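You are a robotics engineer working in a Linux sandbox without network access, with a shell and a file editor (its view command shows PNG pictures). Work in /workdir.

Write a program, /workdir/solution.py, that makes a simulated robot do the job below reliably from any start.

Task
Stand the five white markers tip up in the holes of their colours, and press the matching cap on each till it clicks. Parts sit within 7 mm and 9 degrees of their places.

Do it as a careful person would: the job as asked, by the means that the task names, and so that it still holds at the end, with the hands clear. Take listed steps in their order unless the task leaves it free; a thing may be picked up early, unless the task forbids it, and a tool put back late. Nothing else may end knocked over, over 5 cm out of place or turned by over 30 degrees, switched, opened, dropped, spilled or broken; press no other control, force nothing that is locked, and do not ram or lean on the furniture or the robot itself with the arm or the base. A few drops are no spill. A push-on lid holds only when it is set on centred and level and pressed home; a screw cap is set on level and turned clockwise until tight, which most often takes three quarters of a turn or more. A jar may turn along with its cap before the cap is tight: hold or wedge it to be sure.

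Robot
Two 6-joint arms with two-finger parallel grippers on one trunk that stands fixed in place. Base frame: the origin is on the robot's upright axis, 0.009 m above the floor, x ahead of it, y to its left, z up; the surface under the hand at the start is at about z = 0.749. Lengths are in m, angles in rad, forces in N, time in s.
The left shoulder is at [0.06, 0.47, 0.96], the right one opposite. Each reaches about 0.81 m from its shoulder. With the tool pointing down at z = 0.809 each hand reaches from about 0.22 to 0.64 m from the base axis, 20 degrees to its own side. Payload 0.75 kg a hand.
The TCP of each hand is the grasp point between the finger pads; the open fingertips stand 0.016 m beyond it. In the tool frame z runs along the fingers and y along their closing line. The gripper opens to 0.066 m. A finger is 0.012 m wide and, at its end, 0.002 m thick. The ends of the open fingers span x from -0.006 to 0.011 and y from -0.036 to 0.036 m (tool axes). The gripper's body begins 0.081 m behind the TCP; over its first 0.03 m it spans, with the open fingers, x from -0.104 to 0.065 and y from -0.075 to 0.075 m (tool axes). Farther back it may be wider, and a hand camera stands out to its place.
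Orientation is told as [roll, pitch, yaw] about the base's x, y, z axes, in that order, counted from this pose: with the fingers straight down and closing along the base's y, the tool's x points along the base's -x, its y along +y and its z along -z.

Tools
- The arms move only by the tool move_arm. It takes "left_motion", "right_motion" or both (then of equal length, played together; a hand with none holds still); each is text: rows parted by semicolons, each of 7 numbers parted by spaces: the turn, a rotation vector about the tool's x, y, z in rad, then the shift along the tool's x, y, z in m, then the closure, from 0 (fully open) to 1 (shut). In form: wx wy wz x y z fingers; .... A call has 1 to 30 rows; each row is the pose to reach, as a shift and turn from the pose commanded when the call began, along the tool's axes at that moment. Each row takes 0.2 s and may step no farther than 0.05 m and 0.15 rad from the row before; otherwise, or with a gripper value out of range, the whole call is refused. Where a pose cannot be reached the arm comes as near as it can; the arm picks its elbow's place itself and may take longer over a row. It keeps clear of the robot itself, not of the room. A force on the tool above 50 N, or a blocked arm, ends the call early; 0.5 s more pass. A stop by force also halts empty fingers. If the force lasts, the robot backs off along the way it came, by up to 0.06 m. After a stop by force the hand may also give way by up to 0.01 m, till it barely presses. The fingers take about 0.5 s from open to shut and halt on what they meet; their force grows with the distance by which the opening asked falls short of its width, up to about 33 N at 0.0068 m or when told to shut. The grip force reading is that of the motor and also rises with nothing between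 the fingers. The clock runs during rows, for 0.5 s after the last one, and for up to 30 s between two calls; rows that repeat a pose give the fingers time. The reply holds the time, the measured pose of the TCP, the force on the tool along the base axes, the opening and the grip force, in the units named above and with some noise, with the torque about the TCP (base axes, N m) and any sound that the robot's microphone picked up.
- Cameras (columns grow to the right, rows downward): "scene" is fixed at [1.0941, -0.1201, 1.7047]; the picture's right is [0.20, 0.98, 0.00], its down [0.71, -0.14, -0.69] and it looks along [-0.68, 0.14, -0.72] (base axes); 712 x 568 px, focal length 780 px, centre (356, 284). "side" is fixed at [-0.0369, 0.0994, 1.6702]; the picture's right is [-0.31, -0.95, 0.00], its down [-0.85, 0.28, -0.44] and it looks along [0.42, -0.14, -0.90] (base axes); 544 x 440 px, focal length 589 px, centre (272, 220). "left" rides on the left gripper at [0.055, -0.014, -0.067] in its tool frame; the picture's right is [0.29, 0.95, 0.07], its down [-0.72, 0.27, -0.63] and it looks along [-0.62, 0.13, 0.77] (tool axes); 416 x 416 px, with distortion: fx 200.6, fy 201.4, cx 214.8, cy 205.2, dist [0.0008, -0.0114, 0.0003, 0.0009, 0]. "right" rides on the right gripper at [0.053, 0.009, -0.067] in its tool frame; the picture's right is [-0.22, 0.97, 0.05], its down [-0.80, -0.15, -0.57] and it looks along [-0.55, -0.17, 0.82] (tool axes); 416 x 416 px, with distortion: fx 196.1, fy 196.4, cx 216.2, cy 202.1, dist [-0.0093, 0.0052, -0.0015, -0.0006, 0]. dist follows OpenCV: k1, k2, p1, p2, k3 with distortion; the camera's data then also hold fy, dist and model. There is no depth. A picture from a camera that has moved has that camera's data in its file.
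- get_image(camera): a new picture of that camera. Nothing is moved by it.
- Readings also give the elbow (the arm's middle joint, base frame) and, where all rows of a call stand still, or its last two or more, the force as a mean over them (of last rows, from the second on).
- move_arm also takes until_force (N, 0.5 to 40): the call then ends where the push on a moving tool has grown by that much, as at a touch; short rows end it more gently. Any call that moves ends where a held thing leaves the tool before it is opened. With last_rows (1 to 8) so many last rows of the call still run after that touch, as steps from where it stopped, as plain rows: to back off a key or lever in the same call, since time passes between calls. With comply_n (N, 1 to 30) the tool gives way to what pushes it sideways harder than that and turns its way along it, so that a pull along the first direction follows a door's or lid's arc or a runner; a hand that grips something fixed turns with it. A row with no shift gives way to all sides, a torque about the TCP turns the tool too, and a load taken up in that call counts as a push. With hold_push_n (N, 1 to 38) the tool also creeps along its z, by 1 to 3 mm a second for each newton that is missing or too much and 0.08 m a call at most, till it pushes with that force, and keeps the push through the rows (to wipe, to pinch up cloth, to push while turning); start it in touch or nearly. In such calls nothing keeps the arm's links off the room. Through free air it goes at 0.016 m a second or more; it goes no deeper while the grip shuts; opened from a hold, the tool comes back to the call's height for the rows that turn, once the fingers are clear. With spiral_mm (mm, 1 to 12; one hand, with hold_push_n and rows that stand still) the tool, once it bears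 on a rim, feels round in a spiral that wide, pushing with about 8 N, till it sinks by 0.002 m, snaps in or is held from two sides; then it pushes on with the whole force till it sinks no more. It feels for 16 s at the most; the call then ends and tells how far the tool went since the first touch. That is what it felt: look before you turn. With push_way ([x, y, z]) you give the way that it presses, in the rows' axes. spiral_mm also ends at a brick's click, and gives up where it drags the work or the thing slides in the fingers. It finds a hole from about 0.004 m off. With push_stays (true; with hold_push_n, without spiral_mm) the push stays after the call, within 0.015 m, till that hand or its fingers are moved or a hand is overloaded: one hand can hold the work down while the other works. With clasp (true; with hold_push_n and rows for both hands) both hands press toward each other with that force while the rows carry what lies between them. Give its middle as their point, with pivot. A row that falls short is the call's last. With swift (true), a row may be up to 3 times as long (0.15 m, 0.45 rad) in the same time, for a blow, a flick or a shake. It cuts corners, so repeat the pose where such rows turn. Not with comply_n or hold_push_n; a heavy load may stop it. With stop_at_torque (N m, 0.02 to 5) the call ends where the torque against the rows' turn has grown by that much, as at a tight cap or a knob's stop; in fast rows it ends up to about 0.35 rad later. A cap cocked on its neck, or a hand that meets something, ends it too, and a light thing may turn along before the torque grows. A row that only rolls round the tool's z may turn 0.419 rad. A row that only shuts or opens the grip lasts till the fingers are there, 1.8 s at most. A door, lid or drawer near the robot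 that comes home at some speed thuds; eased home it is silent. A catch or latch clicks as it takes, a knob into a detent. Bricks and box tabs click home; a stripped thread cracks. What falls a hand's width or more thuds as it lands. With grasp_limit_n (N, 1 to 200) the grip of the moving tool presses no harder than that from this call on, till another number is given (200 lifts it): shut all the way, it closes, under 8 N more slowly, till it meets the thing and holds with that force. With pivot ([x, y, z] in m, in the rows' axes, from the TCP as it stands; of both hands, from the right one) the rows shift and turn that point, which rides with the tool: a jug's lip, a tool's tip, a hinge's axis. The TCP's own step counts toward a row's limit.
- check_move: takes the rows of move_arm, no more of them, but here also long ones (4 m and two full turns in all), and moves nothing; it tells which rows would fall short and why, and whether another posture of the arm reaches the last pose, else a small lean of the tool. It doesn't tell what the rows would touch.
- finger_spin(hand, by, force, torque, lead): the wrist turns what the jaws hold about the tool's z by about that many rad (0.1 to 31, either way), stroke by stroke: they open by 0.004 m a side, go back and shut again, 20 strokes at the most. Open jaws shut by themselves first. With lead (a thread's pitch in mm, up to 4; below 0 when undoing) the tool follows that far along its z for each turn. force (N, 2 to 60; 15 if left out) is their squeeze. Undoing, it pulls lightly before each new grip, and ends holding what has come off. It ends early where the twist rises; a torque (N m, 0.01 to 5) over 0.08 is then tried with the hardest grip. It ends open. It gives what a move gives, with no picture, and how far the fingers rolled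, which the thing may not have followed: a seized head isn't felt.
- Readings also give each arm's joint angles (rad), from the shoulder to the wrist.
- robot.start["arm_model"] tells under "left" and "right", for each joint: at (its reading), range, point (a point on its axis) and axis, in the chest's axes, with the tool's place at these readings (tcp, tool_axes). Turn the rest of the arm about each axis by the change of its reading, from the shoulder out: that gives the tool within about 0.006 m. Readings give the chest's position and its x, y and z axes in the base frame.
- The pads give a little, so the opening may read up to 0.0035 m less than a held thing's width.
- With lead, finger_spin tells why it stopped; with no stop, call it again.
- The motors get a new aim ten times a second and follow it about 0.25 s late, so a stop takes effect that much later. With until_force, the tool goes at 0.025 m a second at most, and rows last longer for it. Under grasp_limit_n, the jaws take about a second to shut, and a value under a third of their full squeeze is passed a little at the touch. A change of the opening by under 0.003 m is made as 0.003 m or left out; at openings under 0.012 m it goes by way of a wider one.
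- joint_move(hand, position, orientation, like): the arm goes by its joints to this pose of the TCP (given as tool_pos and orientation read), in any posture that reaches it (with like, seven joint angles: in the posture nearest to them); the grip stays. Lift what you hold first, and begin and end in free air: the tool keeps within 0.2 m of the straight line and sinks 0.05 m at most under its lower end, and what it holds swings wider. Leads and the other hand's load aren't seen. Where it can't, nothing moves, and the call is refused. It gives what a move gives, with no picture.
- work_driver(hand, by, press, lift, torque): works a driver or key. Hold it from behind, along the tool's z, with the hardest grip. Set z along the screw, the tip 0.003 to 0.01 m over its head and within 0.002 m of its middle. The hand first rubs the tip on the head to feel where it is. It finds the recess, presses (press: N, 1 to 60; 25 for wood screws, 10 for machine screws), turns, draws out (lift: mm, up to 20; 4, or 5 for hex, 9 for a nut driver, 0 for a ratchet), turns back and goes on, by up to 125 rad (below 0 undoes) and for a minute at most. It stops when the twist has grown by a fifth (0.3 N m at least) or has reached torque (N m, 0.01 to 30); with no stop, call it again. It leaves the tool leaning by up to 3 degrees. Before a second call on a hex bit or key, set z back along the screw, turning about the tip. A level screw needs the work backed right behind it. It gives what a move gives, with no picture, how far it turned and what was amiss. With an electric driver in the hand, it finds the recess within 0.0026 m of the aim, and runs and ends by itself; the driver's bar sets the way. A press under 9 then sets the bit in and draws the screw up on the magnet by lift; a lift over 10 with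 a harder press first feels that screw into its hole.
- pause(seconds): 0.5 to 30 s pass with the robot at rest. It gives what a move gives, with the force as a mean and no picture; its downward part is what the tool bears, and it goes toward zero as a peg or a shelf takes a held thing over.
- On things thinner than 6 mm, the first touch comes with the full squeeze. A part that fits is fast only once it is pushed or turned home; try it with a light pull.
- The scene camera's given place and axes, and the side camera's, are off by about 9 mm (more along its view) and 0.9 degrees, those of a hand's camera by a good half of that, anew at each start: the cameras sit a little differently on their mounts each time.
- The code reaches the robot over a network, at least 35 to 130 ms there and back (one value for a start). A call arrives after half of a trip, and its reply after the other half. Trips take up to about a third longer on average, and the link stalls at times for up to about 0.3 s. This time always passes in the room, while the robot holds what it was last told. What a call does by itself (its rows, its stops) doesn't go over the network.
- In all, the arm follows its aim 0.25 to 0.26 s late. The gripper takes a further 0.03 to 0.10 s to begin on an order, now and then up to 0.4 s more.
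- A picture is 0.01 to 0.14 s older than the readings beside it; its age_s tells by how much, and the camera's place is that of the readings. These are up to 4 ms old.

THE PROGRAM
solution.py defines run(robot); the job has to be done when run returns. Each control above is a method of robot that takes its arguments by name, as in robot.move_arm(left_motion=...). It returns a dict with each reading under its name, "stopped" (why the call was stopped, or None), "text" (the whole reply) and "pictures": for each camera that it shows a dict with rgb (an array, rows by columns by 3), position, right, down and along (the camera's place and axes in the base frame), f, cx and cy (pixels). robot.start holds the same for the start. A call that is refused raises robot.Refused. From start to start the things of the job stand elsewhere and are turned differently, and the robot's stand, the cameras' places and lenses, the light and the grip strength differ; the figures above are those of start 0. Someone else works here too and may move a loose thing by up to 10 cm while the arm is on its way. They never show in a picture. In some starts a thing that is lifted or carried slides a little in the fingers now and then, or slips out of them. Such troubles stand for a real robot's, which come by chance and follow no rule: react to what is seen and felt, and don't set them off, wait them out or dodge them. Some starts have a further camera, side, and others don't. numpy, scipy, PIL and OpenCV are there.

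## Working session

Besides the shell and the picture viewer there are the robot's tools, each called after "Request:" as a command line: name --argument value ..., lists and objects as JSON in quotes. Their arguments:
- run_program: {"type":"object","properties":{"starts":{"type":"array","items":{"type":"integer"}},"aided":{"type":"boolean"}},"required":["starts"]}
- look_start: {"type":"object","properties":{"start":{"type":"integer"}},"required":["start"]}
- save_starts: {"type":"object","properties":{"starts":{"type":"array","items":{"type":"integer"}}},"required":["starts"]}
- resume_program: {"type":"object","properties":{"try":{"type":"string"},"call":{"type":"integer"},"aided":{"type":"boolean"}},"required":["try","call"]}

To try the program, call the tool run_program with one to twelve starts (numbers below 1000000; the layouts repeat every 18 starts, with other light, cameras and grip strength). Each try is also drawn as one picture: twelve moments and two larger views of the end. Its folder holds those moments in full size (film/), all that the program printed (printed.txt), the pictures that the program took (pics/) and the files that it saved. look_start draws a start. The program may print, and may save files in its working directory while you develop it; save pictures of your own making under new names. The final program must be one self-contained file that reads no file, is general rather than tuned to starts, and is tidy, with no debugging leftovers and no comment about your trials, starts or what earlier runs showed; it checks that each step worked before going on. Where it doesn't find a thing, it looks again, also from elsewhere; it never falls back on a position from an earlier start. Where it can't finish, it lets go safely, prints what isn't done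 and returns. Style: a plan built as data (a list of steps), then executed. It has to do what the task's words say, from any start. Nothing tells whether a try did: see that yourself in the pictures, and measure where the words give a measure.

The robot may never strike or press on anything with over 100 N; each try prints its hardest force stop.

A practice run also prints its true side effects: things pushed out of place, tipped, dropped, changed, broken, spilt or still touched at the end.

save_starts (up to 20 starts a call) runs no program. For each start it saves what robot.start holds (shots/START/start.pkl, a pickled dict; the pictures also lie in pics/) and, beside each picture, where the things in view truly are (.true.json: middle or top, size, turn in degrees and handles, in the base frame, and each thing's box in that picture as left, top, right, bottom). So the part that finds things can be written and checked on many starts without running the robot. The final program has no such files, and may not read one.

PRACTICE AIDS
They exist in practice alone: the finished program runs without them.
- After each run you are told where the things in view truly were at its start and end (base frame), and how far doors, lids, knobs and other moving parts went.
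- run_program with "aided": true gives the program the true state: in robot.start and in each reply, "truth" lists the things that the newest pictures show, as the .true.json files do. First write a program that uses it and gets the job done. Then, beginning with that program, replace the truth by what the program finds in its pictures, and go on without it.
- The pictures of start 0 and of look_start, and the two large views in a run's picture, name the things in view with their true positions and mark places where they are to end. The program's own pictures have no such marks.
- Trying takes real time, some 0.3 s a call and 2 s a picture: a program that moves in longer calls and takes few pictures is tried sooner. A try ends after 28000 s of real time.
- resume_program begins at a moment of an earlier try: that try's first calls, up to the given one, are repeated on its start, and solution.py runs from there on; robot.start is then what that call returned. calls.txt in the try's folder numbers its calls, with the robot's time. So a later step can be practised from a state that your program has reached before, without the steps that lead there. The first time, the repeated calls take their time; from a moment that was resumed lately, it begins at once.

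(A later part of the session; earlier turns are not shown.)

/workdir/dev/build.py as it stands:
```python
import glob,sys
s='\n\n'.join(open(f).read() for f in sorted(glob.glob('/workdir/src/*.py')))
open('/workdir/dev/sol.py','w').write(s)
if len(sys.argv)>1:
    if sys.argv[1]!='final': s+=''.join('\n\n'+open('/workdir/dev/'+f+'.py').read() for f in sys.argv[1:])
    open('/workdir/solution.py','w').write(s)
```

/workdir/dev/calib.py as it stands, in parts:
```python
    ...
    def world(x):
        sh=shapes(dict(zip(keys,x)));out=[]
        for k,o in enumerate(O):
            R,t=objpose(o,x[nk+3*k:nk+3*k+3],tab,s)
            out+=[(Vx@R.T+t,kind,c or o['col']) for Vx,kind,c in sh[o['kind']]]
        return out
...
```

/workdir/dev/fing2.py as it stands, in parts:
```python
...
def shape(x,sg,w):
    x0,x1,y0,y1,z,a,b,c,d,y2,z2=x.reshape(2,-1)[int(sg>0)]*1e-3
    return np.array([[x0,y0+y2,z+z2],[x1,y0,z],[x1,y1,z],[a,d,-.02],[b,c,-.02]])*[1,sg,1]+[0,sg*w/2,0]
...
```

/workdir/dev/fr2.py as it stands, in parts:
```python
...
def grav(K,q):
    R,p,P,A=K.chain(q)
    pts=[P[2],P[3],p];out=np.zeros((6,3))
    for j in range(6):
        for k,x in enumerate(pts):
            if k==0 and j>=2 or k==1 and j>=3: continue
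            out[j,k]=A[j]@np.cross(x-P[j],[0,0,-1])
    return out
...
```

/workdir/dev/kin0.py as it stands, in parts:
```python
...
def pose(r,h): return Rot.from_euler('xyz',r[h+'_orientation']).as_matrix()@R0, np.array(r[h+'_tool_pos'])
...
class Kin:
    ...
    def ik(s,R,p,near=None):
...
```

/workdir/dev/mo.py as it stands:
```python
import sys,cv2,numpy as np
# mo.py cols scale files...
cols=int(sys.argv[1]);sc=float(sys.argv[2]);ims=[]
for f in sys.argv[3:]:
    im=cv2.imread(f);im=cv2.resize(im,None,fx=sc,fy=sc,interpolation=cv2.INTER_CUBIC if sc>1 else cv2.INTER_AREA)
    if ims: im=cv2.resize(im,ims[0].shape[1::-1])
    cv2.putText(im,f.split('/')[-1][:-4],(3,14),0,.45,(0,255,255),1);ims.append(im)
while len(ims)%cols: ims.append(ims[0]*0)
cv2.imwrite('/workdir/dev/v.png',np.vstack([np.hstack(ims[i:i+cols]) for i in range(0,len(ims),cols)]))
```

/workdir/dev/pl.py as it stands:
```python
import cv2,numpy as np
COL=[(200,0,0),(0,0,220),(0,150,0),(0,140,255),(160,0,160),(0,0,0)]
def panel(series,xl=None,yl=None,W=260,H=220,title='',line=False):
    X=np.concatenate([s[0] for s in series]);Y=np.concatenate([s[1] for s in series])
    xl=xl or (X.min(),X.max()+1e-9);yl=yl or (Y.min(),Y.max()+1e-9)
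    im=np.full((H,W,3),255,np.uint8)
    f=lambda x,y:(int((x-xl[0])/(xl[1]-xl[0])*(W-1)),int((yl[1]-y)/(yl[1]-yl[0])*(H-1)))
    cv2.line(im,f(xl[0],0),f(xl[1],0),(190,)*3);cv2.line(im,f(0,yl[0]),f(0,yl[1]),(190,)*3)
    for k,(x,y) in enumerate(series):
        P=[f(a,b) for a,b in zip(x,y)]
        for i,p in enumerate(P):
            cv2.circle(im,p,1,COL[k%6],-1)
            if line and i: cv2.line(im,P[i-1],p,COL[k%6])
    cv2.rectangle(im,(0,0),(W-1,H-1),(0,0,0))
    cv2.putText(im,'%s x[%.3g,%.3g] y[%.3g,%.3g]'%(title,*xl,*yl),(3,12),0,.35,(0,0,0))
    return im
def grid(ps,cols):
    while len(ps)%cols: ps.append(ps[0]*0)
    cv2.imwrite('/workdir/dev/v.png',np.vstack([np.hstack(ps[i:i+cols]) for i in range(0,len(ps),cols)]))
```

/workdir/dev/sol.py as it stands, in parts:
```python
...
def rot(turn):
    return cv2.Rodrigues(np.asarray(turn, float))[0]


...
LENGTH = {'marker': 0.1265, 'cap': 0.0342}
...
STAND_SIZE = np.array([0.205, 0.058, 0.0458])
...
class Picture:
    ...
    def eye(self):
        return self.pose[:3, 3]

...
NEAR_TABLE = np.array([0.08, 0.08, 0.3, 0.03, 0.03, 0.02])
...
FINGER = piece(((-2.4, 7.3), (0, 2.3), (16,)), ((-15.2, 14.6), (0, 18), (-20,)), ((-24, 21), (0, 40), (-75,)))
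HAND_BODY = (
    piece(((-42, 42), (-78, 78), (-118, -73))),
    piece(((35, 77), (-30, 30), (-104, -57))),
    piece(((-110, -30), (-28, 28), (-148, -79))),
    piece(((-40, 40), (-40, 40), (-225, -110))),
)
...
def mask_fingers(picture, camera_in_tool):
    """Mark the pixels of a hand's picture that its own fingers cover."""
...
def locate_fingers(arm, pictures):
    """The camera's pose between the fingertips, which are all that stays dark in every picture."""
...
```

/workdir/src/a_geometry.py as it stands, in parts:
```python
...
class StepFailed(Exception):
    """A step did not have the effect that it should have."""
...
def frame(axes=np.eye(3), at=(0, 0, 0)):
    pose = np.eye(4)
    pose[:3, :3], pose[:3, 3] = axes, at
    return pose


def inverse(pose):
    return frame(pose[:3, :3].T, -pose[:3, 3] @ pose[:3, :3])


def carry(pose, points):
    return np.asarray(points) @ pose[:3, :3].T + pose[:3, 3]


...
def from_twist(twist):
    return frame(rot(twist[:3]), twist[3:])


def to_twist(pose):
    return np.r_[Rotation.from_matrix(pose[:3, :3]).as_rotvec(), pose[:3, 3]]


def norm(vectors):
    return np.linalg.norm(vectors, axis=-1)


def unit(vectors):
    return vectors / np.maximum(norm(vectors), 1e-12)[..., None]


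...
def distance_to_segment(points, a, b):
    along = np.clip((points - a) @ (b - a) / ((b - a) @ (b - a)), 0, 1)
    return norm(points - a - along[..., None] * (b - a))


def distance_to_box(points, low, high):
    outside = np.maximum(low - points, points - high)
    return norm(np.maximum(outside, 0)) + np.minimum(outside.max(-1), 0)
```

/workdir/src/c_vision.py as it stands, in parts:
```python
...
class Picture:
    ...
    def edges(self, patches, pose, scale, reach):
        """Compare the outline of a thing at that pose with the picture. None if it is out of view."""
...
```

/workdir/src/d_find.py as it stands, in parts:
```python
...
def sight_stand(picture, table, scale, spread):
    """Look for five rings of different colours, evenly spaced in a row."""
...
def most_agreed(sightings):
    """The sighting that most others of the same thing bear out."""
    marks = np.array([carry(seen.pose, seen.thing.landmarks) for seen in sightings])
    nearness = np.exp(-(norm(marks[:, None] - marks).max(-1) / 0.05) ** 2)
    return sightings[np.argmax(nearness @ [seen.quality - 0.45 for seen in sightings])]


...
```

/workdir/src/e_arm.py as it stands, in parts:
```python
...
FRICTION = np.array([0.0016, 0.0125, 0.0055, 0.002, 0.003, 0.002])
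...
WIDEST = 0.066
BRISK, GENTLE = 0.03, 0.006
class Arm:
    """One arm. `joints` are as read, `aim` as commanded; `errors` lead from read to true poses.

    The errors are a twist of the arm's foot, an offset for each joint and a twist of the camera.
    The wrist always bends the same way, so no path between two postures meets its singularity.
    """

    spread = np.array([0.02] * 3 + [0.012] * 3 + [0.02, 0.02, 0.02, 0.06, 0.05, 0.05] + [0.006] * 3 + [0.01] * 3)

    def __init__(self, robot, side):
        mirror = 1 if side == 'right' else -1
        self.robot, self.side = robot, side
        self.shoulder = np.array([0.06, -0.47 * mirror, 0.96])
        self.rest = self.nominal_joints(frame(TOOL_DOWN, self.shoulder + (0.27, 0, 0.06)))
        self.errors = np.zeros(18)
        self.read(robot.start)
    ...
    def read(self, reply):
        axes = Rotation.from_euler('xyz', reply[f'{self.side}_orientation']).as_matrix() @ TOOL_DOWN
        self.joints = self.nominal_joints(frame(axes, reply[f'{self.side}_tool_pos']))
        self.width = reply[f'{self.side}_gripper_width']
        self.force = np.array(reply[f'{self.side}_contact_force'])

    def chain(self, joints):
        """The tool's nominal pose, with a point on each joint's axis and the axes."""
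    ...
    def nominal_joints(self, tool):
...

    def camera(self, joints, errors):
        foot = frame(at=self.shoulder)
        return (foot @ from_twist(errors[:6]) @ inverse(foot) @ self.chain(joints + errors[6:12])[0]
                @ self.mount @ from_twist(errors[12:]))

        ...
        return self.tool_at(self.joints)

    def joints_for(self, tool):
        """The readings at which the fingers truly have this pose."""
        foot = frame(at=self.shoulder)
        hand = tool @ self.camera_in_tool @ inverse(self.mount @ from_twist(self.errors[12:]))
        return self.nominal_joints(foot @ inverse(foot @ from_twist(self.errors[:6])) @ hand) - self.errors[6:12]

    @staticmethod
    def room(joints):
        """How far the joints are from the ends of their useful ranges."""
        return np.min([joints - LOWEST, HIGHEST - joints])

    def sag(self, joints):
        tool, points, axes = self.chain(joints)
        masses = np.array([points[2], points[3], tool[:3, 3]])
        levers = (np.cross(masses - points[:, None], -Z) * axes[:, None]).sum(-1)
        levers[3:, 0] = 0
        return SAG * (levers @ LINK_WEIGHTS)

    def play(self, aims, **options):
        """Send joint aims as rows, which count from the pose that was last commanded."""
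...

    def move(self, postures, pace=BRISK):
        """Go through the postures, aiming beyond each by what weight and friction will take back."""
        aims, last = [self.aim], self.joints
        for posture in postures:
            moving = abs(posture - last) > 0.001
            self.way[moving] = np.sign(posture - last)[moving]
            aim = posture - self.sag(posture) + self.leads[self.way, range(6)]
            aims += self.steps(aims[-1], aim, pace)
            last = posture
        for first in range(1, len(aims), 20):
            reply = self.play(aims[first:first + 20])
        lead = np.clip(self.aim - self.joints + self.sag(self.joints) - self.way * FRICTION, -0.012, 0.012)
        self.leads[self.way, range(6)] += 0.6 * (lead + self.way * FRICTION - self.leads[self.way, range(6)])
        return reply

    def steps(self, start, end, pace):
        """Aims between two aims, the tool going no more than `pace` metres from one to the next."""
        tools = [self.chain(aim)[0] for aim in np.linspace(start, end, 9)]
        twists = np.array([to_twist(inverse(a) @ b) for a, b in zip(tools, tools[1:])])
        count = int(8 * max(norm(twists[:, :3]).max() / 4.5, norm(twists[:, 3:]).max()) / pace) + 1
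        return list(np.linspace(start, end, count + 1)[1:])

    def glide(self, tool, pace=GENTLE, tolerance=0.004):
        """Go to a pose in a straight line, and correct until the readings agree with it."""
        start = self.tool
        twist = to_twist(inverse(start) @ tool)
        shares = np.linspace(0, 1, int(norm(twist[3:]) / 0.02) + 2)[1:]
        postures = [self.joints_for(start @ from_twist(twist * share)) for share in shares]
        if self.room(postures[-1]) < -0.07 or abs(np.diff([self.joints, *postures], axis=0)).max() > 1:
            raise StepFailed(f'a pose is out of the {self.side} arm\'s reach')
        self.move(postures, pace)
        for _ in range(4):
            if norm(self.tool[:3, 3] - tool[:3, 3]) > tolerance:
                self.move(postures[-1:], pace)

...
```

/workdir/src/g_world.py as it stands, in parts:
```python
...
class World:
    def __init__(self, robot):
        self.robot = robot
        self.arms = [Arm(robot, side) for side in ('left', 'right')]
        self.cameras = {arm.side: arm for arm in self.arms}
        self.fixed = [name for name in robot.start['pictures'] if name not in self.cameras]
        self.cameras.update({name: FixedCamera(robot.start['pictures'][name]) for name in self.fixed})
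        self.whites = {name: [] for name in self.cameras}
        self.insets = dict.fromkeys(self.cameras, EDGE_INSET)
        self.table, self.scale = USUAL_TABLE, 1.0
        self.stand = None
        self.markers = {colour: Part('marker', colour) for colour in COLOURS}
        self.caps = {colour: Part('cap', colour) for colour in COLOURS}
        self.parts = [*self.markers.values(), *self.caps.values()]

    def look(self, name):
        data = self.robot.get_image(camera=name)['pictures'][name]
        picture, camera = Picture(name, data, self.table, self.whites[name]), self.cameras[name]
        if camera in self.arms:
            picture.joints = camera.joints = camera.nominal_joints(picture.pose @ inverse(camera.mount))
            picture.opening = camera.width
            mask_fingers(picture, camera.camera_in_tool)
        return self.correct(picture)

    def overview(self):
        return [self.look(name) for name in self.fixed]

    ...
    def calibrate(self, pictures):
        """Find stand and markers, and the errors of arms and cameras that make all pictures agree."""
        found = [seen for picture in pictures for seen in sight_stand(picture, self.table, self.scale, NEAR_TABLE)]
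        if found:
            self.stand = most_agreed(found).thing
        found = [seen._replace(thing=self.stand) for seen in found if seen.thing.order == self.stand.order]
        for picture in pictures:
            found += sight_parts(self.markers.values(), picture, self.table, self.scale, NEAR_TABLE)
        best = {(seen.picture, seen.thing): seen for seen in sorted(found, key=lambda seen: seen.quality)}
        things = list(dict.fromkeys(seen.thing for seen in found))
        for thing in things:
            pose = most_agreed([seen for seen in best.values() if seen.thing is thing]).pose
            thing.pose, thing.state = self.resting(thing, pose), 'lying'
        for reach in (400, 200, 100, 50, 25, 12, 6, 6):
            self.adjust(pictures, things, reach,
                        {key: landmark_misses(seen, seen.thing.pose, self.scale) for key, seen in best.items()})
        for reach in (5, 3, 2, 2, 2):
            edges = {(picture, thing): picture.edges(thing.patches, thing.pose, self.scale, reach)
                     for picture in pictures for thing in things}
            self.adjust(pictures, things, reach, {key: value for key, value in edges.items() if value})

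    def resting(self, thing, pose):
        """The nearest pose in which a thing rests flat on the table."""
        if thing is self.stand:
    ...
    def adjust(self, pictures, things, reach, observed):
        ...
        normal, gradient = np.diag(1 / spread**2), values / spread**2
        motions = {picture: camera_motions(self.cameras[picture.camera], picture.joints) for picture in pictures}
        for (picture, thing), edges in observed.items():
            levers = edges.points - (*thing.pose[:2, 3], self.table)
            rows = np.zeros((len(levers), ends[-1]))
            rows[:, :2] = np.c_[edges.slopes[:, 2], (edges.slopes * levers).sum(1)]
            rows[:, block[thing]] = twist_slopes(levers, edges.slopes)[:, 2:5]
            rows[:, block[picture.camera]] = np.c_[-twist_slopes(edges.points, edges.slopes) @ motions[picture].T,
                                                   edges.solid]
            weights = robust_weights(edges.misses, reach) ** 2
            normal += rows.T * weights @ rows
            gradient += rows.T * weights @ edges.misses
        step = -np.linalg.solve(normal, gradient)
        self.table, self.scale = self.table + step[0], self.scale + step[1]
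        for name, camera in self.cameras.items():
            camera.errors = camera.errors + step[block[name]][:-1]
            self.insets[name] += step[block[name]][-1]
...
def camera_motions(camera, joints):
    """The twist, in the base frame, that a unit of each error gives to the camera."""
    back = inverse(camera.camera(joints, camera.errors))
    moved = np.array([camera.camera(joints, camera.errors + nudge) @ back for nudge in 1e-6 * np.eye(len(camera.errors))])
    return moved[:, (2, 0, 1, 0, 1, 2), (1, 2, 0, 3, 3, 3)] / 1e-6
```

```bash
cd /workdir && python - <<'E'
s=open('/workdir/src/g_world.py').read()
s=s.replace("""                                                   edges.solid]""","""                                                   -edges.solid]""")
open('/workdir/src/g_world.py','w').write(s)
s=open('/workdir/src/e_arm.py').read()
a=s.index("    def camera(self, joints, errors):");b=s.index("    @staticmethod")
s=s[:a]+'''    def foot(self, errors):
        return frame(at=self.shoulder) @ from_twist(errors[:6]) @ frame(at=-self.shoulder)

    def tool_at(self, joints, errors=None):
        errors = self.errors if errors is None else errors
        return self.foot(errors) @ self.chain(joints + errors[6:12])[0] @ from_twist(errors[12:])

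    def camera(self, joints, errors):
        return self.tool_at(joints, errors) @ self.camera_in_tool

    @property
    def tool(self):
        return self.tool_at(self.joints)

    def joints_for(self, tool):
        """The readings at which the fingers truly have this pose."""
        nominal = inverse(self.foot(self.errors)) @ tool @ inverse(from_twist(self.errors[12:]))
        return self.nominal_joints(nominal) - self.errors[6:12]

'''+s[b:]
s=s.replace("[0.006] * 3 + [0.01] * 3)","[0.006] * 3 + [0.0015] * 3)").replace("a twist of the camera.","a twist of the hand.")
open('/workdir/src/e_arm.py','w').write(s)
E
python dev/build.py; python dev/t_cal.py
```

```text
0 t 5.7 table 0.7530 scale 1.0186 [423.7  51.7 799.7] {'left': 0.36, 'right': 0.23, 'scene': 0.46, 'side': 0.45} [([0.422, 0.051, 0.773], 1.0146341463414634, [0.749, 0.796])]
   [  9.1  -4.  -11.3  -3.9  -3.3   4.3 -11.3   6.1  -5.3  72.5 -24.8 -30.5   2.5  -2.7  -0.4   1.2  -0.1   0.1] [ -3.5   1.3 -10.6   2.6   4.2  -8.2]
   [  0.7   1.5  -5.2  -6.5  -0.2   2.9  -5.2   0.9  -5.   27.2 -22.2  56.9  -5.6   3.6   0.8   0.6  -0.3   0.1] [ 3.3  2.4 -5.8 -0.   1.   2.5]
   held out 48 [0.3 0.5 0.6]
0 t 4.9 table 0.7534 scale 1.0187 [424.1  51.2 800.1] {'left': 0.32, 'right': 0.21, 'scene': 0.47, 'side': 0.45} [([0.422, 0.051, 0.773], 1.0146341463414634, [0.749, 0.796])]
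   [  6.3  -6.2 -11.2  -3.9  -3.5   4.7 -11.2   8.8  -4.2  72.3 -26.6 -29.3   2.1  -0.9  -0.4   0.6  -0.2   0.4] [ -3.5   1.3 -10.6   2.6   4.2  -8.2]
   [  1.8  -0.4  -4.6  -5.7  -1.2   3.5  -4.6   4.5  -6.4  27.1 -22.   59.8  -4.8   2.8   0.9   0.8  -0.1   0. ] [ 3.2  2.6 -5.9 -0.   1.   2.5]
   held out 46 [0.4 0.6 0.8]
11 t 5.0 table 0.7604 scale 1.0140 [502.7  46.1 806.9] {'left': 0.51, 'right': 0.43, 'scene': 0.55, 'side': 0.38} [([0.508, 0.046, 0.786], 1.0048780487804878, [0.763, 0.81])]
   [-1.1 -9.9 -7.  -0.5 -6.9 -3.4 -7.  16.2 -6.3 76.8 42.   4.  -2.9  7.4  0.1  1.1 -0.4 -2.9] [ 3.6  3.9  0.9 -0.8  1.7 -7. ]
   [ 4.8  2.7 -1.4  0.8 -0.9 -1.2 -1.4  6.1 -4.1  2.9 29.3  7.2 -0.2  1.3  0.1  1.2  0.6  0. ] [-5.3 -1.1 -6.1 -0.8  8.  10. ]
   held out 44 [0.5 0.9 2.1]
11 t 4.4 table 0.7602 scale 1.0149 [500.   45.1 806.6] {'left': 0.5, 'right': 0.42, 'scene': 0.5, 'side': 0.38} [([0.508, 0.046, 0.786], 1.0048780487804878, [0.763, 0.81])]
   [-1.1 -5.2 -9.7 -0.8 -6.  -0.6 -9.7 13.2 -1.2 78.1 37.6 -1.7 -2.2  9.8 -0.   0.8 -0.1 -1.9] [ 3.   3.8  0.8 -0.8  1.6 -7. ]
   [ 3.2  1.5 -0.2 -0.6 -2.3 -2.3 -0.2  1.7 -1.   3.8 28.9  7.9 -4.1  4.6  0.1  0.9  0.  -0.3] [-5.4 -1.9 -6.1 -0.7  7.9 10. ]
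   held out 42 [0.4 0.9 2.3]
16 t 4.8 table 0.7623 scale 1.0155 [453.   48.7 808.8] {'left': 0.29, 'right': 0.4, 'scene': 0.42, 'side': 0.33} [([0.454, 0.049, 0.79], 1.0097560975609756, [0.766, 0.813])]
   [  8.8   3.   -6.5  -2.6  -3.5  -4.6  -6.5 -10.3   6.6  46.4 -14.6 -41.2  -2.2  -0.9  -0.6   0.8  -0.1  -0.4] [-2.3  2.4 -6.  -0.2 -3.2  4.4]
   [ 0.2  5.2  1.1  8.5  0.5 -3.2  1.1 -2.5  1.3 -7.  45.1  2.8 -2.1  2.2  0.   0.9  0.3 -0.1] [-0.1  0.6 -4.1 -7.2  3.   2.1]
   held out 48 [0.4 1.1 2.5]
16 t 5.2 table 0.7629 scale 1.0143 [453.7  48.2 809.4] {'left': 0.31, 'right': 0.36, 'scene': 0.42, 'side': 0.34} [([0.454, 0.049, 0.79], 1.0097560975609756, [0.766, 0.813])]
   [  2.9  -5.1  -6.7  -2.7  -3.4  -4.2  -6.7   3.    2.9  46.3 -14.7 -41.9  -0.8  -1.3  -0.6   1.    0.1  -0.8] [-2.3  2.9 -6.4 -0.3 -3.2  4.4]
   [-5.3  8.6 -0.2  8.   1.  -2.9 -0.2 -8.1 -1.3 -6.4 47.9 -0.4 -2.8  2.9 -0.   1.1 -0.1  0.1] [-0.5  0.5 -3.7 -7.2  3.   2.1]
   held out 46 [0.4 1.1 2.4]
```

```bash
cd /workdir && cat > dev/kp.py <<'E'
exec(open('dev/fr2.py').read().split('for i,st')[0])
for st in (0,11,16):
    S,L=pickle.load(open(f'runs/003_start{st}/log.pkl','rb'))
    D=[]
    for e in L:
        h=e['h'];K=Kin(h);r=e['r'];q=K.read(r,h);R,p=pose(r,h);q=(q+K.ik(R,p,q))/2
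        R,p,P,A=K.chain(q);tau=np.cross(A,p-P)@r[h+'_contact_force']+A@r[h+'_moment']
        if e['kind']=='mv' and abs(q-e['qc']).max()<.07: D.append([tau,e['qc']-q,grav(K,q)@[.7,.8,.3],np.sign(q-prev)])
        prev=q
    D=np.array(D)
    for j in range(6):
        t,d,g,s=D[:,:,j].T;A=np.c_[t,g];c=np.linalg.lstsq(A,d,rcond=None)[0];c2=np.linalg.lstsq(np.c_[s,g],t,rcond=None)[0]
        print(st,j,'kp %.0f g %.3f res %.1f'%(-1/c[0],c[1],(d-A@c).std()*1e3),'tau',c2,'res %.3f'%(t-np.c_[s,g]@c2).std())
E
python dev/kp.py
```

```text
0 0 kp 1505 g 0.000 res 2.5 tau [-0.05  0.  ] res 0.419
0 1 kp 152 g -0.026 res 12.2 tau [-0.13  0.5 ] res 0.712
0 2 kp 215 g -0.023 res 4.8 tau [-0.84  0.16] res 1.043
0 3 kp 200 g -0.172 res 3.5 tau [-0.04  1.2 ] res 0.146
0 4 kp -885 g -0.085 res 4.6 tau [0.11 0.23] res 0.938
0 5 kp 56 g -0.000 res 4.4 tau [-0.  0.] res 0.032
11 0 kp 2880 g 0.000 res 2.0 tau [0.01 0.  ] res 0.533
11 1 kp 111 g -0.027 res 12.0 tau [-0.33  0.46] res 0.630
11 2 kp 254 g -0.022 res 4.3 tau [-0.62  0.03] res 1.038
11 3 kp 326 g -0.158 res 4.2 tau [-0.04  0.34] res 0.154
11 4 kp -1368 g -0.068 res 4.5 tau [ 0.09 -2.61] res 0.969
11 5 kp 54 g 0.000 res 4.9 tau [-0.01 -0.  ] res 0.032
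16 0 kp 1246 g 0.000 res 2.3 tau [-0.12  0.  ] res 0.446
16 1 kp 174 g -0.027 res 12.6 tau [-0.21  0.35] res 0.651
16 2 kp 244 g -0.024 res 4.4 tau [-0.79  0.17] res 1.079
16 3 kp 354 g -0.171 res 3.7 tau [-0.01  0.33] res 0.135
16 4 kp -1076 g -0.064 res 4.8 tau [ 0.03 -1.78] res 0.983
16 5 kp 36 g 0.000 res 4.3 tau [-0.01  0.  ] res 0.028
```

```bash
cd /workdir && cat > src/h_plan.py <<'E'
# ---------------------------------------------------------------- room to move

PLATFORM = np.array([-0.5, -0.7, 0]), np.array([0.17, 0.7, 0.84])
VIEW_RAY = unit(np.array([-0.33, 0, 0.95]))
STAND_TOP = np.array([(x, y, 0) for x in np.linspace(-0.5, 0.5, 27) for y in np.linspace(-0.5, 0.5, 7)])


def spine(world, part, pose):
    """Balls (x, y, z, radius) that fill a part."""
    length = LENGTH[part.kind] * world.scale
    centres = carry(pose, np.outer(np.linspace(0.005, length - 0.005, int(length / 0.01) + 1), Z))
    return np.c_[centres, np.full(len(centres), 0.008)]


def obstacles(world, without=(), standing=None):
    """Balls that cover the stand, the lying parts and the markers of the `standing` colours."""
    if world.stand is None or world.stand.pose is None:
        return np.array([[0.45, 0, world.table, 0]])
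    balls = [np.c_[carry(world.stand.pose, STAND_TOP * STAND_SIZE * world.scale), np.zeros(len(STAND_TOP))]]
    balls += [spine(world, part, part.pose) for part in world.parts if part.state == 'lying' and part not in without]
    heights = np.linspace(0.01, 0.09, 9)
    for colour, marker in world.markers.items():
        if marker not in without and (marker.state == 'placed' or colour in (standing or ())):
            balls.append(np.c_[world.hole(colour) + np.outer(heights, Z), 0.008 + 0.04 * heights])
    return np.vstack(balls)


def gap(shape, centres, radii):
    return ((centres @ shape.planes[:, :3].T + shape.planes[:, 3]).max(1) - radii).min()


def clearance(world, arm, joints, balls, opening):
    """The least distance from fingers, hand and forearm to the balls, and from the hand to the furniture."""
    tool = arm.tool_at(joints)
    centres, radii = carry(inverse(tool), balls[:, :3]), balls[:, 3]
    beside = np.c_[centres[:, 0], abs(centres[:, 1]) - opening / 2, centres[:, 2]]
    corners = carry(tool, np.vstack([shape.corners for shape in HAND_BODY]))
    elbow, wrist = arm.chain(joints)[1][2:4]
    return min(gap(FINGER, beside, radii),
               min(gap(shape, centres, radii) for shape in HAND_BODY) - 0.003,
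               (distance_to_segment(balls[:, :3], elbow, wrist) - radii).min() - 0.05,
               corners[:, 2].min() - world.table,
               distance_to_box(corners, *PLATFORM).min())


def headroom(world, arm, joints, balls):
    """The clearance of a travelling arm, whose fingertips and load have to keep off the table too."""
    tool = arm.tool_at(joints)
    own = np.array([[*tool[:3, 3], 0.02]])
    if arm.load:
        own = np.vstack([own, spine(world, arm.load, tool @ arm.grasp)])
    return min(clearance(world, arm, joints, balls, arm.width),
               (own[:, 2] - own[:, 3]).min() - world.table - 0.015,
               (norm(own[:, None, :3] - balls[:, :3]) - own[:, 3:] - balls[:, 3]).min())


def travel(world, arm, goal):
    """Swing to a posture, raising shoulder and elbow on the way as far as it takes to stay clear."""
    balls, shares = obstacles(world), np.linspace(0, 1, 31)
    straight = np.linspace(arm.joints, goal, len(shares))
    at_ends = [headroom(world, arm, joints, balls) - 0.003 for joints in (arm.joints, goal)]
    wanted = min(0.02 if world.calibrated else 0.07, *at_ends)
    best, best_room = None, 0.002
    for height, elbow, steepness in [(0, 0, 1), *itertools.product((0.1, 0.2, 0.35, 0.5, 0.7), (0, 0.7, -0.5), (3, 12))]:
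        hump = np.minimum(1, steepness * np.minimum(shares, 1 - shares))
        path = straight + np.outer(hump * height, (0, -1, elbow, 0, 0, 0))
        if min(arm.room(joints) for joints in path) < min(0, arm.room(path[0]), arm.room(goal)) - 1e-6:
            continue
        room = min(headroom(world, arm, joints, balls) for joints in (*path[1:-1], *(path[1:] + path[:-1]) / 2))
        if room > best_room or room >= wanted:
            best, best_room = path, room
        if room >= wanted:
            break
    if best is None:
        raise StepFailed(f'no free way for the {arm.side} arm')
    arm.move(best[1:])


def park(world, arm):
    if abs(arm.joints - arm.rest).max() > 0.1:
        travel(world, arm, arm.rest)


def make_way_for(world, arm):
    for other in world.arms:
        if other is not arm:
            park(world, other)


def hand_axes(yaw, tilt, roll):
    """A hand pointing down with its camera side toward `yaw`, the fingers tilted toward that side."""
    return rot(yaw * Z) @ rot((np.pi + roll) * X) @ rot(tilt * Y)


def viewpoints(world, arm, target, distance, yaws=np.radians(range(0, 360, 30)), tilts=(-0.6, -0.15, 0.3)):
    """Postures in which the hand camera looks at the target."""
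    balls, postures = obstacles(world), []
    for yaw, tilt, roll in itertools.product(yaws, tilts, (0, -0.35, 0.35)):
        axes = hand_axes(yaw, tilt, roll)
        joints = arm.joints_for(frame(axes, target - axes @ (VIEW_RAY * distance + arm.mount[:3, 3])))
        if arm.room(joints) > 0 and headroom(world, arm, joints, balls) > (0.025 if world.calibrated else 0.07):
            postures.append(joints)
    return postures


def most_telling(arm, postures, visited):
    """The posture whose picture would add most to what the visited ones tell of the arm's errors."""
    def information(joints):
        motions = camera_motions(arm, joints) * arm.spread[:, None]
        at_tool = motions[:, 3:] + np.cross(motions[:, :3], arm.tool_at(joints)[:3, 3])
        rows = np.c_[motions[:, :3] / 0.005, at_tool / 0.001]
        return rows @ rows.T

    known = sum(map(information, visited), np.eye(len(arm.spread)))
    return max(postures, key=lambda joints: np.linalg.slogdet(known + information(joints))[1]
               - 0.3 * abs(joints - arm.joints).max())
E
cat > src/j_survey.py <<'E'
# ---------------------------------------------------------------- step: survey

def table_spots(world, arm):
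    return [np.array([0.38, share * arm.shoulder[1], world.table]) for share in (0.7, 0.3, -0.1)]


def tour(world, arm, targets, pictures):
    """Take a picture of each target that the arm can look at, each from a new side."""
    for target in targets:
        postures = viewpoints(world, arm, target, 0.25)
        if postures:
            visited = [picture.joints for picture in pictures if picture.camera == arm.side]
            travel(world, arm, most_telling(arm, postures, visited))
            pictures.append(world.look(arm.side))


def survey(world):
    for arm in world.arms:
        arm.opening = WIDEST
        park(world, arm)
    pictures = world.overview()
    for arm in world.arms:
        first = len(pictures)
        tour(world, arm, table_spots(world, arm), pictures)
        stands = [seen for picture in pictures for seen in sight_stand(picture, world.table, world.scale, NEAR_TABLE)]
        tour(world, arm, [most_agreed(stands).pose[:3, 3]] * 7 if stands else [], pictures)
        tour(world, arm, table_spots(world, arm)[::-1], pictures)
        park(world, arm)
        arm.camera_in_tool = locate_fingers(arm, pictures[first:])
        for picture in pictures[first:]:
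            mask_fingers(picture, arm.camera_in_tool)
    world.calibrate(pictures)
    world.pictures = pictures
E
python - <<'E'
s=open('/workdir/src/g_world.py').read()
s=s.replace("        self.stand = None\n","        self.stand, self.calibrated = None, False\n")
s=s.replace("    def look(self, name):","""    def hole(self, colour):
        return carry(self.stand.pose, self.stand.holes[colour] * self.scale)

    def look(self, name):""")
s=s.replace("""if value})

""","""if value})
        self.calibrated = True

""")
open('/workdir/src/g_world.py','w').write(s)
s=open('/workdir/src/e_arm.py').read()
a=s.index("    def move(self");b=s.index("    def glide")
s=s[:a]+'''    def move(self, postures, pace=BRISK):
        """Go through the postures, aiming beyond each by what weight and friction will take back."""
        aims = [self.aim]
        for last, posture in zip([self.joints, *postures], postures):
            moving = abs(posture - last) > 0.001 / len(postures)
            self.way[moving] = np.sign(posture - last)[moving]
            aims.append(posture - self.sag(posture) + self.leads[self.way, range(6)])
        aims = self.paced(aims, pace)
        for first in range(0, len(aims), 20):
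            reply = self.play(aims[first:first + 20])
        lead = np.clip(self.aim - self.joints + self.sag(self.joints) - self.way * FRICTION, -0.012, 0.012)
        self.leads[self.way, range(6)] += 0.6 * (lead + self.way * FRICTION - self.leads[self.way, range(6)])
        return reply

    def paced(self, aims, pace):
        """Aims along the same path, the tool going no more than `pace` metres from one to the next."""
        fine = np.vstack([np.linspace(a, b, int(abs(b - a).max() / 0.1) + 2) for a, b in zip(aims, aims[1:])])
        tools = [self.chain(aim)[0] for aim in fine]
        twists = np.array([to_twist(inverse(a) @ b) for a, b in zip(tools, tools[1:])])
        gone = np.r_[0, np.cumsum(np.maximum(norm(twists[:, :3]) / 4.5, norm(twists[:, 3:])) + 1e-9)]
        stations = np.linspace(0, gone[-1], int(gone[-1] / pace) + 2)[1:]
        return np.array([np.interp(stations, gone, column) for column in fine.T]).T

'''+s[b:]
open('/workdir/src/e_arm.py','w').write(s)
E
cat > dev/rec.py <<'E'
import pickle as _pk, time as _time


class Recorder:
    def __init__(s, robot):
        s.r = robot; s.start = robot.start; s.Refused = robot.Refused
        s.f = open('rec.pkl', 'wb'); _pk.dump(robot.start, s.f); s.n = 0; s.last = robot.start

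    def __getattr__(s, name):
        def call(**kw):
            rep = getattr(s.r, name)(**kw); s.n += 1
            lean = dict(rep); lean['pictures'] = {c: {k: v for k, v in p.items() if k != 'rgb'} for c, p in rep.get('pictures', {}).items()}
            _pk.dump((name, kw, lean), s.f); s.f.flush()
            if 'time' in rep: s.last = rep
            return rep
        return call
E
cat > dev/m_survey.py <<'E'
def run(robot):
    w = World(Recorder(robot))
    survey(w)
    print(w.table, w.scale, w.stand.pose[:3, 3], [p.state for p in w.markers.values()])
E
python dev/build.py rec m_survey
```

```text
(no output)
```

Request:
run_program --starts '[0,13]' --aided true

```text
start 0: the program ran to its end; ended at 96 s after 59 calls; force stops 0; side effects: none; picture: runs/008_start0/film.png
truly, at the start (base frame, m): marker stand middle [0.422, 0.051, 0.773], turned -91.0 degrees; red brush marker middle [0.396, 0.196, 0.757], turned 95.0 degrees; orange brush marker middle [0.375, -0.184, 0.757], turned 72.0 degrees; green brush marker middle [0.348, 0.244, 0.757], turned -75.0 degrees; blue brush marker middle [0.322, 0.007, 0.757], turned 23.0 degrees; purple brush marker middle [0.416, -0.089, 0.757], turned 90.0 degrees; red marker cap middle [0.489, -0.133, 0.757], turned -6.0 degrees; orange marker cap middle [0.338, 0.281, 0.757], turned 30.0 degrees; green marker cap middle [0.281, -0.03, 0.757], turned 123.0 degrees; blue marker cap middle [0.448, 0.27, 0.757], turned -73.0 degrees; purple marker cap middle [0.483, 0.082, 0.757], turned -79.0 degrees; white thumb nut middle [0.388, -0.387, 0.778], turned -80.0 degrees; runner cover middle [0.388, -0.389, 0.765], turned -80.0 degrees; refill middle [0.388, -0.385, 0.761],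 turned -80.0 degrees; purple runner middle [0.388, -0.389, 0.767], turned -80.0 degrees; flower print scrap middle [0.594, 0.302, 0.751], turned -150.0 degrees
truly, at the end (base frame, m): marker stand middle [0.422, 0.051, 0.773], turned -91.0 degrees; red brush marker middle [0.396, 0.196, 0.757], turned 95.0 degrees; orange brush marker middle [0.375, -0.184, 0.757], turned 72.0 degrees; green brush marker middle [0.348, 0.244, 0.757], turned -75.0 degrees; blue brush marker middle [0.322, 0.007, 0.757], turned 23.0 degrees; purple brush marker middle [0.416, -0.089, 0.757], turned 90.0 degrees; red marker cap middle [0.489, -0.133, 0.757], turned -6.0 degrees; orange marker cap middle [0.338, 0.281, 0.757], turned 30.0 degrees; green marker cap middle [0.281, -0.03, 0.757], turned 123.0 degrees; blue marker cap middle [0.448, 0.27, 0.757], turned -73.0 degrees; purple marker cap middle [0.483, 0.082, 0.757], turned -79.0 degrees; white thumb nut middle [0.388, -0.387, 0.778], turned -80.0 degrees; runner cover middle [0.388, -0.389, 0.765], turned -80.0 degrees; refill middle [0.388, -0.385, 0.761], turned -80.0 degrees; purple runner middle [0.388, -0.389, 0.767], turned -80.0 degrees; cassette middle [0.486, -0.379, 0.758], turned -88.0 degrees
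0.7529046481935382 1.017969257402037 [0.4243776  0.05133831 0.79952764] ['lying', 'lying', 'lying', 'lying', 'lying']

start 13: the program ran to its end; ended at 94 s after 62 calls; force stops 0; side effects: none; picture: runs/008_start13/film.png
truly, at the start (base frame, m): marker stand middle [0.367, -0.252, 0.787], turned -177.0 degrees; red brush marker middle [0.366, 0.153, 0.772], turned 75.0 degrees; orange brush marker middle [0.285, -0.011, 0.772], turned -172.0 degrees; green brush marker middle [0.37, 0.231, 0.772], turned -93.0 degrees; blue brush marker middle [0.38, -0.19, 0.772], turned -90.0 degrees; purple brush marker middle [0.372, -0.106, 0.772], turned 96.0 degrees; red marker cap middle [0.342, 0.271, 0.772], turned -43.0 degrees; orange marker cap middle [0.426, 0.087, 0.772], turned -14.0 degrees; green marker cap middle [0.335, -0.032, 0.772], turned -76.0 degrees; blue marker cap middle [0.384, 0.017, 0.772], turned -112.0 degrees; purple marker cap middle [0.365, 0.057, 0.772], turned 29.0 degrees; white thumb nut middle [0.289, -0.442, 0.797], turned -96.0 degrees; runner cover middle [0.288, -0.444, 0.783], turned -96.0 degrees; refill middle [0.289, -0.439, 0.777], turned -96.0 degrees; purple runner middle [0.288, -0.444, 0.784], turned -96.0 degrees; cassette middle [0.461, -0.457, 0.773], turned -50.0 degrees
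truly, at the end (base frame, m): marker stand middle [0.367, -0.252, 0.787], turned -177.0 degrees; red brush marker middle [0.366, 0.153, 0.772], turned 75.0 degrees; orange brush marker middle [0.285, -0.011, 0.772], turned -172.0 degrees; green brush marker middle [0.37, 0.231, 0.772], turned -93.0 degrees; blue brush marker middle [0.38, -0.19, 0.772], turned -90.0 degrees; purple brush marker middle [0.372, -0.106, 0.772], turned 96.0 degrees; red marker cap middle [0.342, 0.271, 0.772], turned -43.0 degrees; orange marker cap middle [0.426, 0.087, 0.772], turned -14.0 degrees; green marker cap middle [0.335, -0.032, 0.772], turned -76.0 degrees; blue marker cap middle [0.384, 0.017, 0.772], turned -112.0 degrees; purple marker cap middle [0.365, 0.057, 0.772], turned 29.0 degrees; white thumb nut middle [0.289, -0.442, 0.797], turned -96.0 degrees; runner cover middle [0.288, -0.444, 0.783], turned -96.0 degrees; refill middle [0.289, -0.439, 0.777], turned -96.0 degrees; purple runner middle [0.288, -0.444, 0.784], turned -96.0 degrees; cassette middle [0.461, -0.457, 0.773], turned -50.0 degrees
0.7643235010668008 0.969022253071169 [ 0.36946226 -0.25310348  0.80870472] ['lying', 'lying', 'lying', 'lying', 'lying']
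```

```bash
cd /workdir && ls runs/008_start0 runs/008_start0/pics | head -30 | tr '\n' ' '; head -8 runs/008_start0/calls.txt | cut -c1-150; rm -f dev/v.png; python dev/mo.py 7 0.55 $(ls runs/008_start0/pics/*left.png runs/008_start0/pics/*right.png | grep -v 000_)
```

```text
runs/008_start0: calls.txt film film.png pics printed.txt rec.pkl solution.py  runs/008_start0/pics: 000_left.json 000_left.png 000_right.json 000_right.png 000_scene.json 000_scene.png 000_side.json 000_side.png 004_scene.json 004_scene.png 005_side.json 005_side.png 007_left.json 007_left.png 010_left.json 010_left.png 012_left.json 012_left.png 015_left.json 015_left.png 1 3.0 s move_arm
2 5.6 s move_arm
3 5.7 s get_image
4 5.8 s get_image
5 8.4 s move_arm
6 8.4 s get_image
7 13.0 s move_arm
8 13.1 s get_image
```

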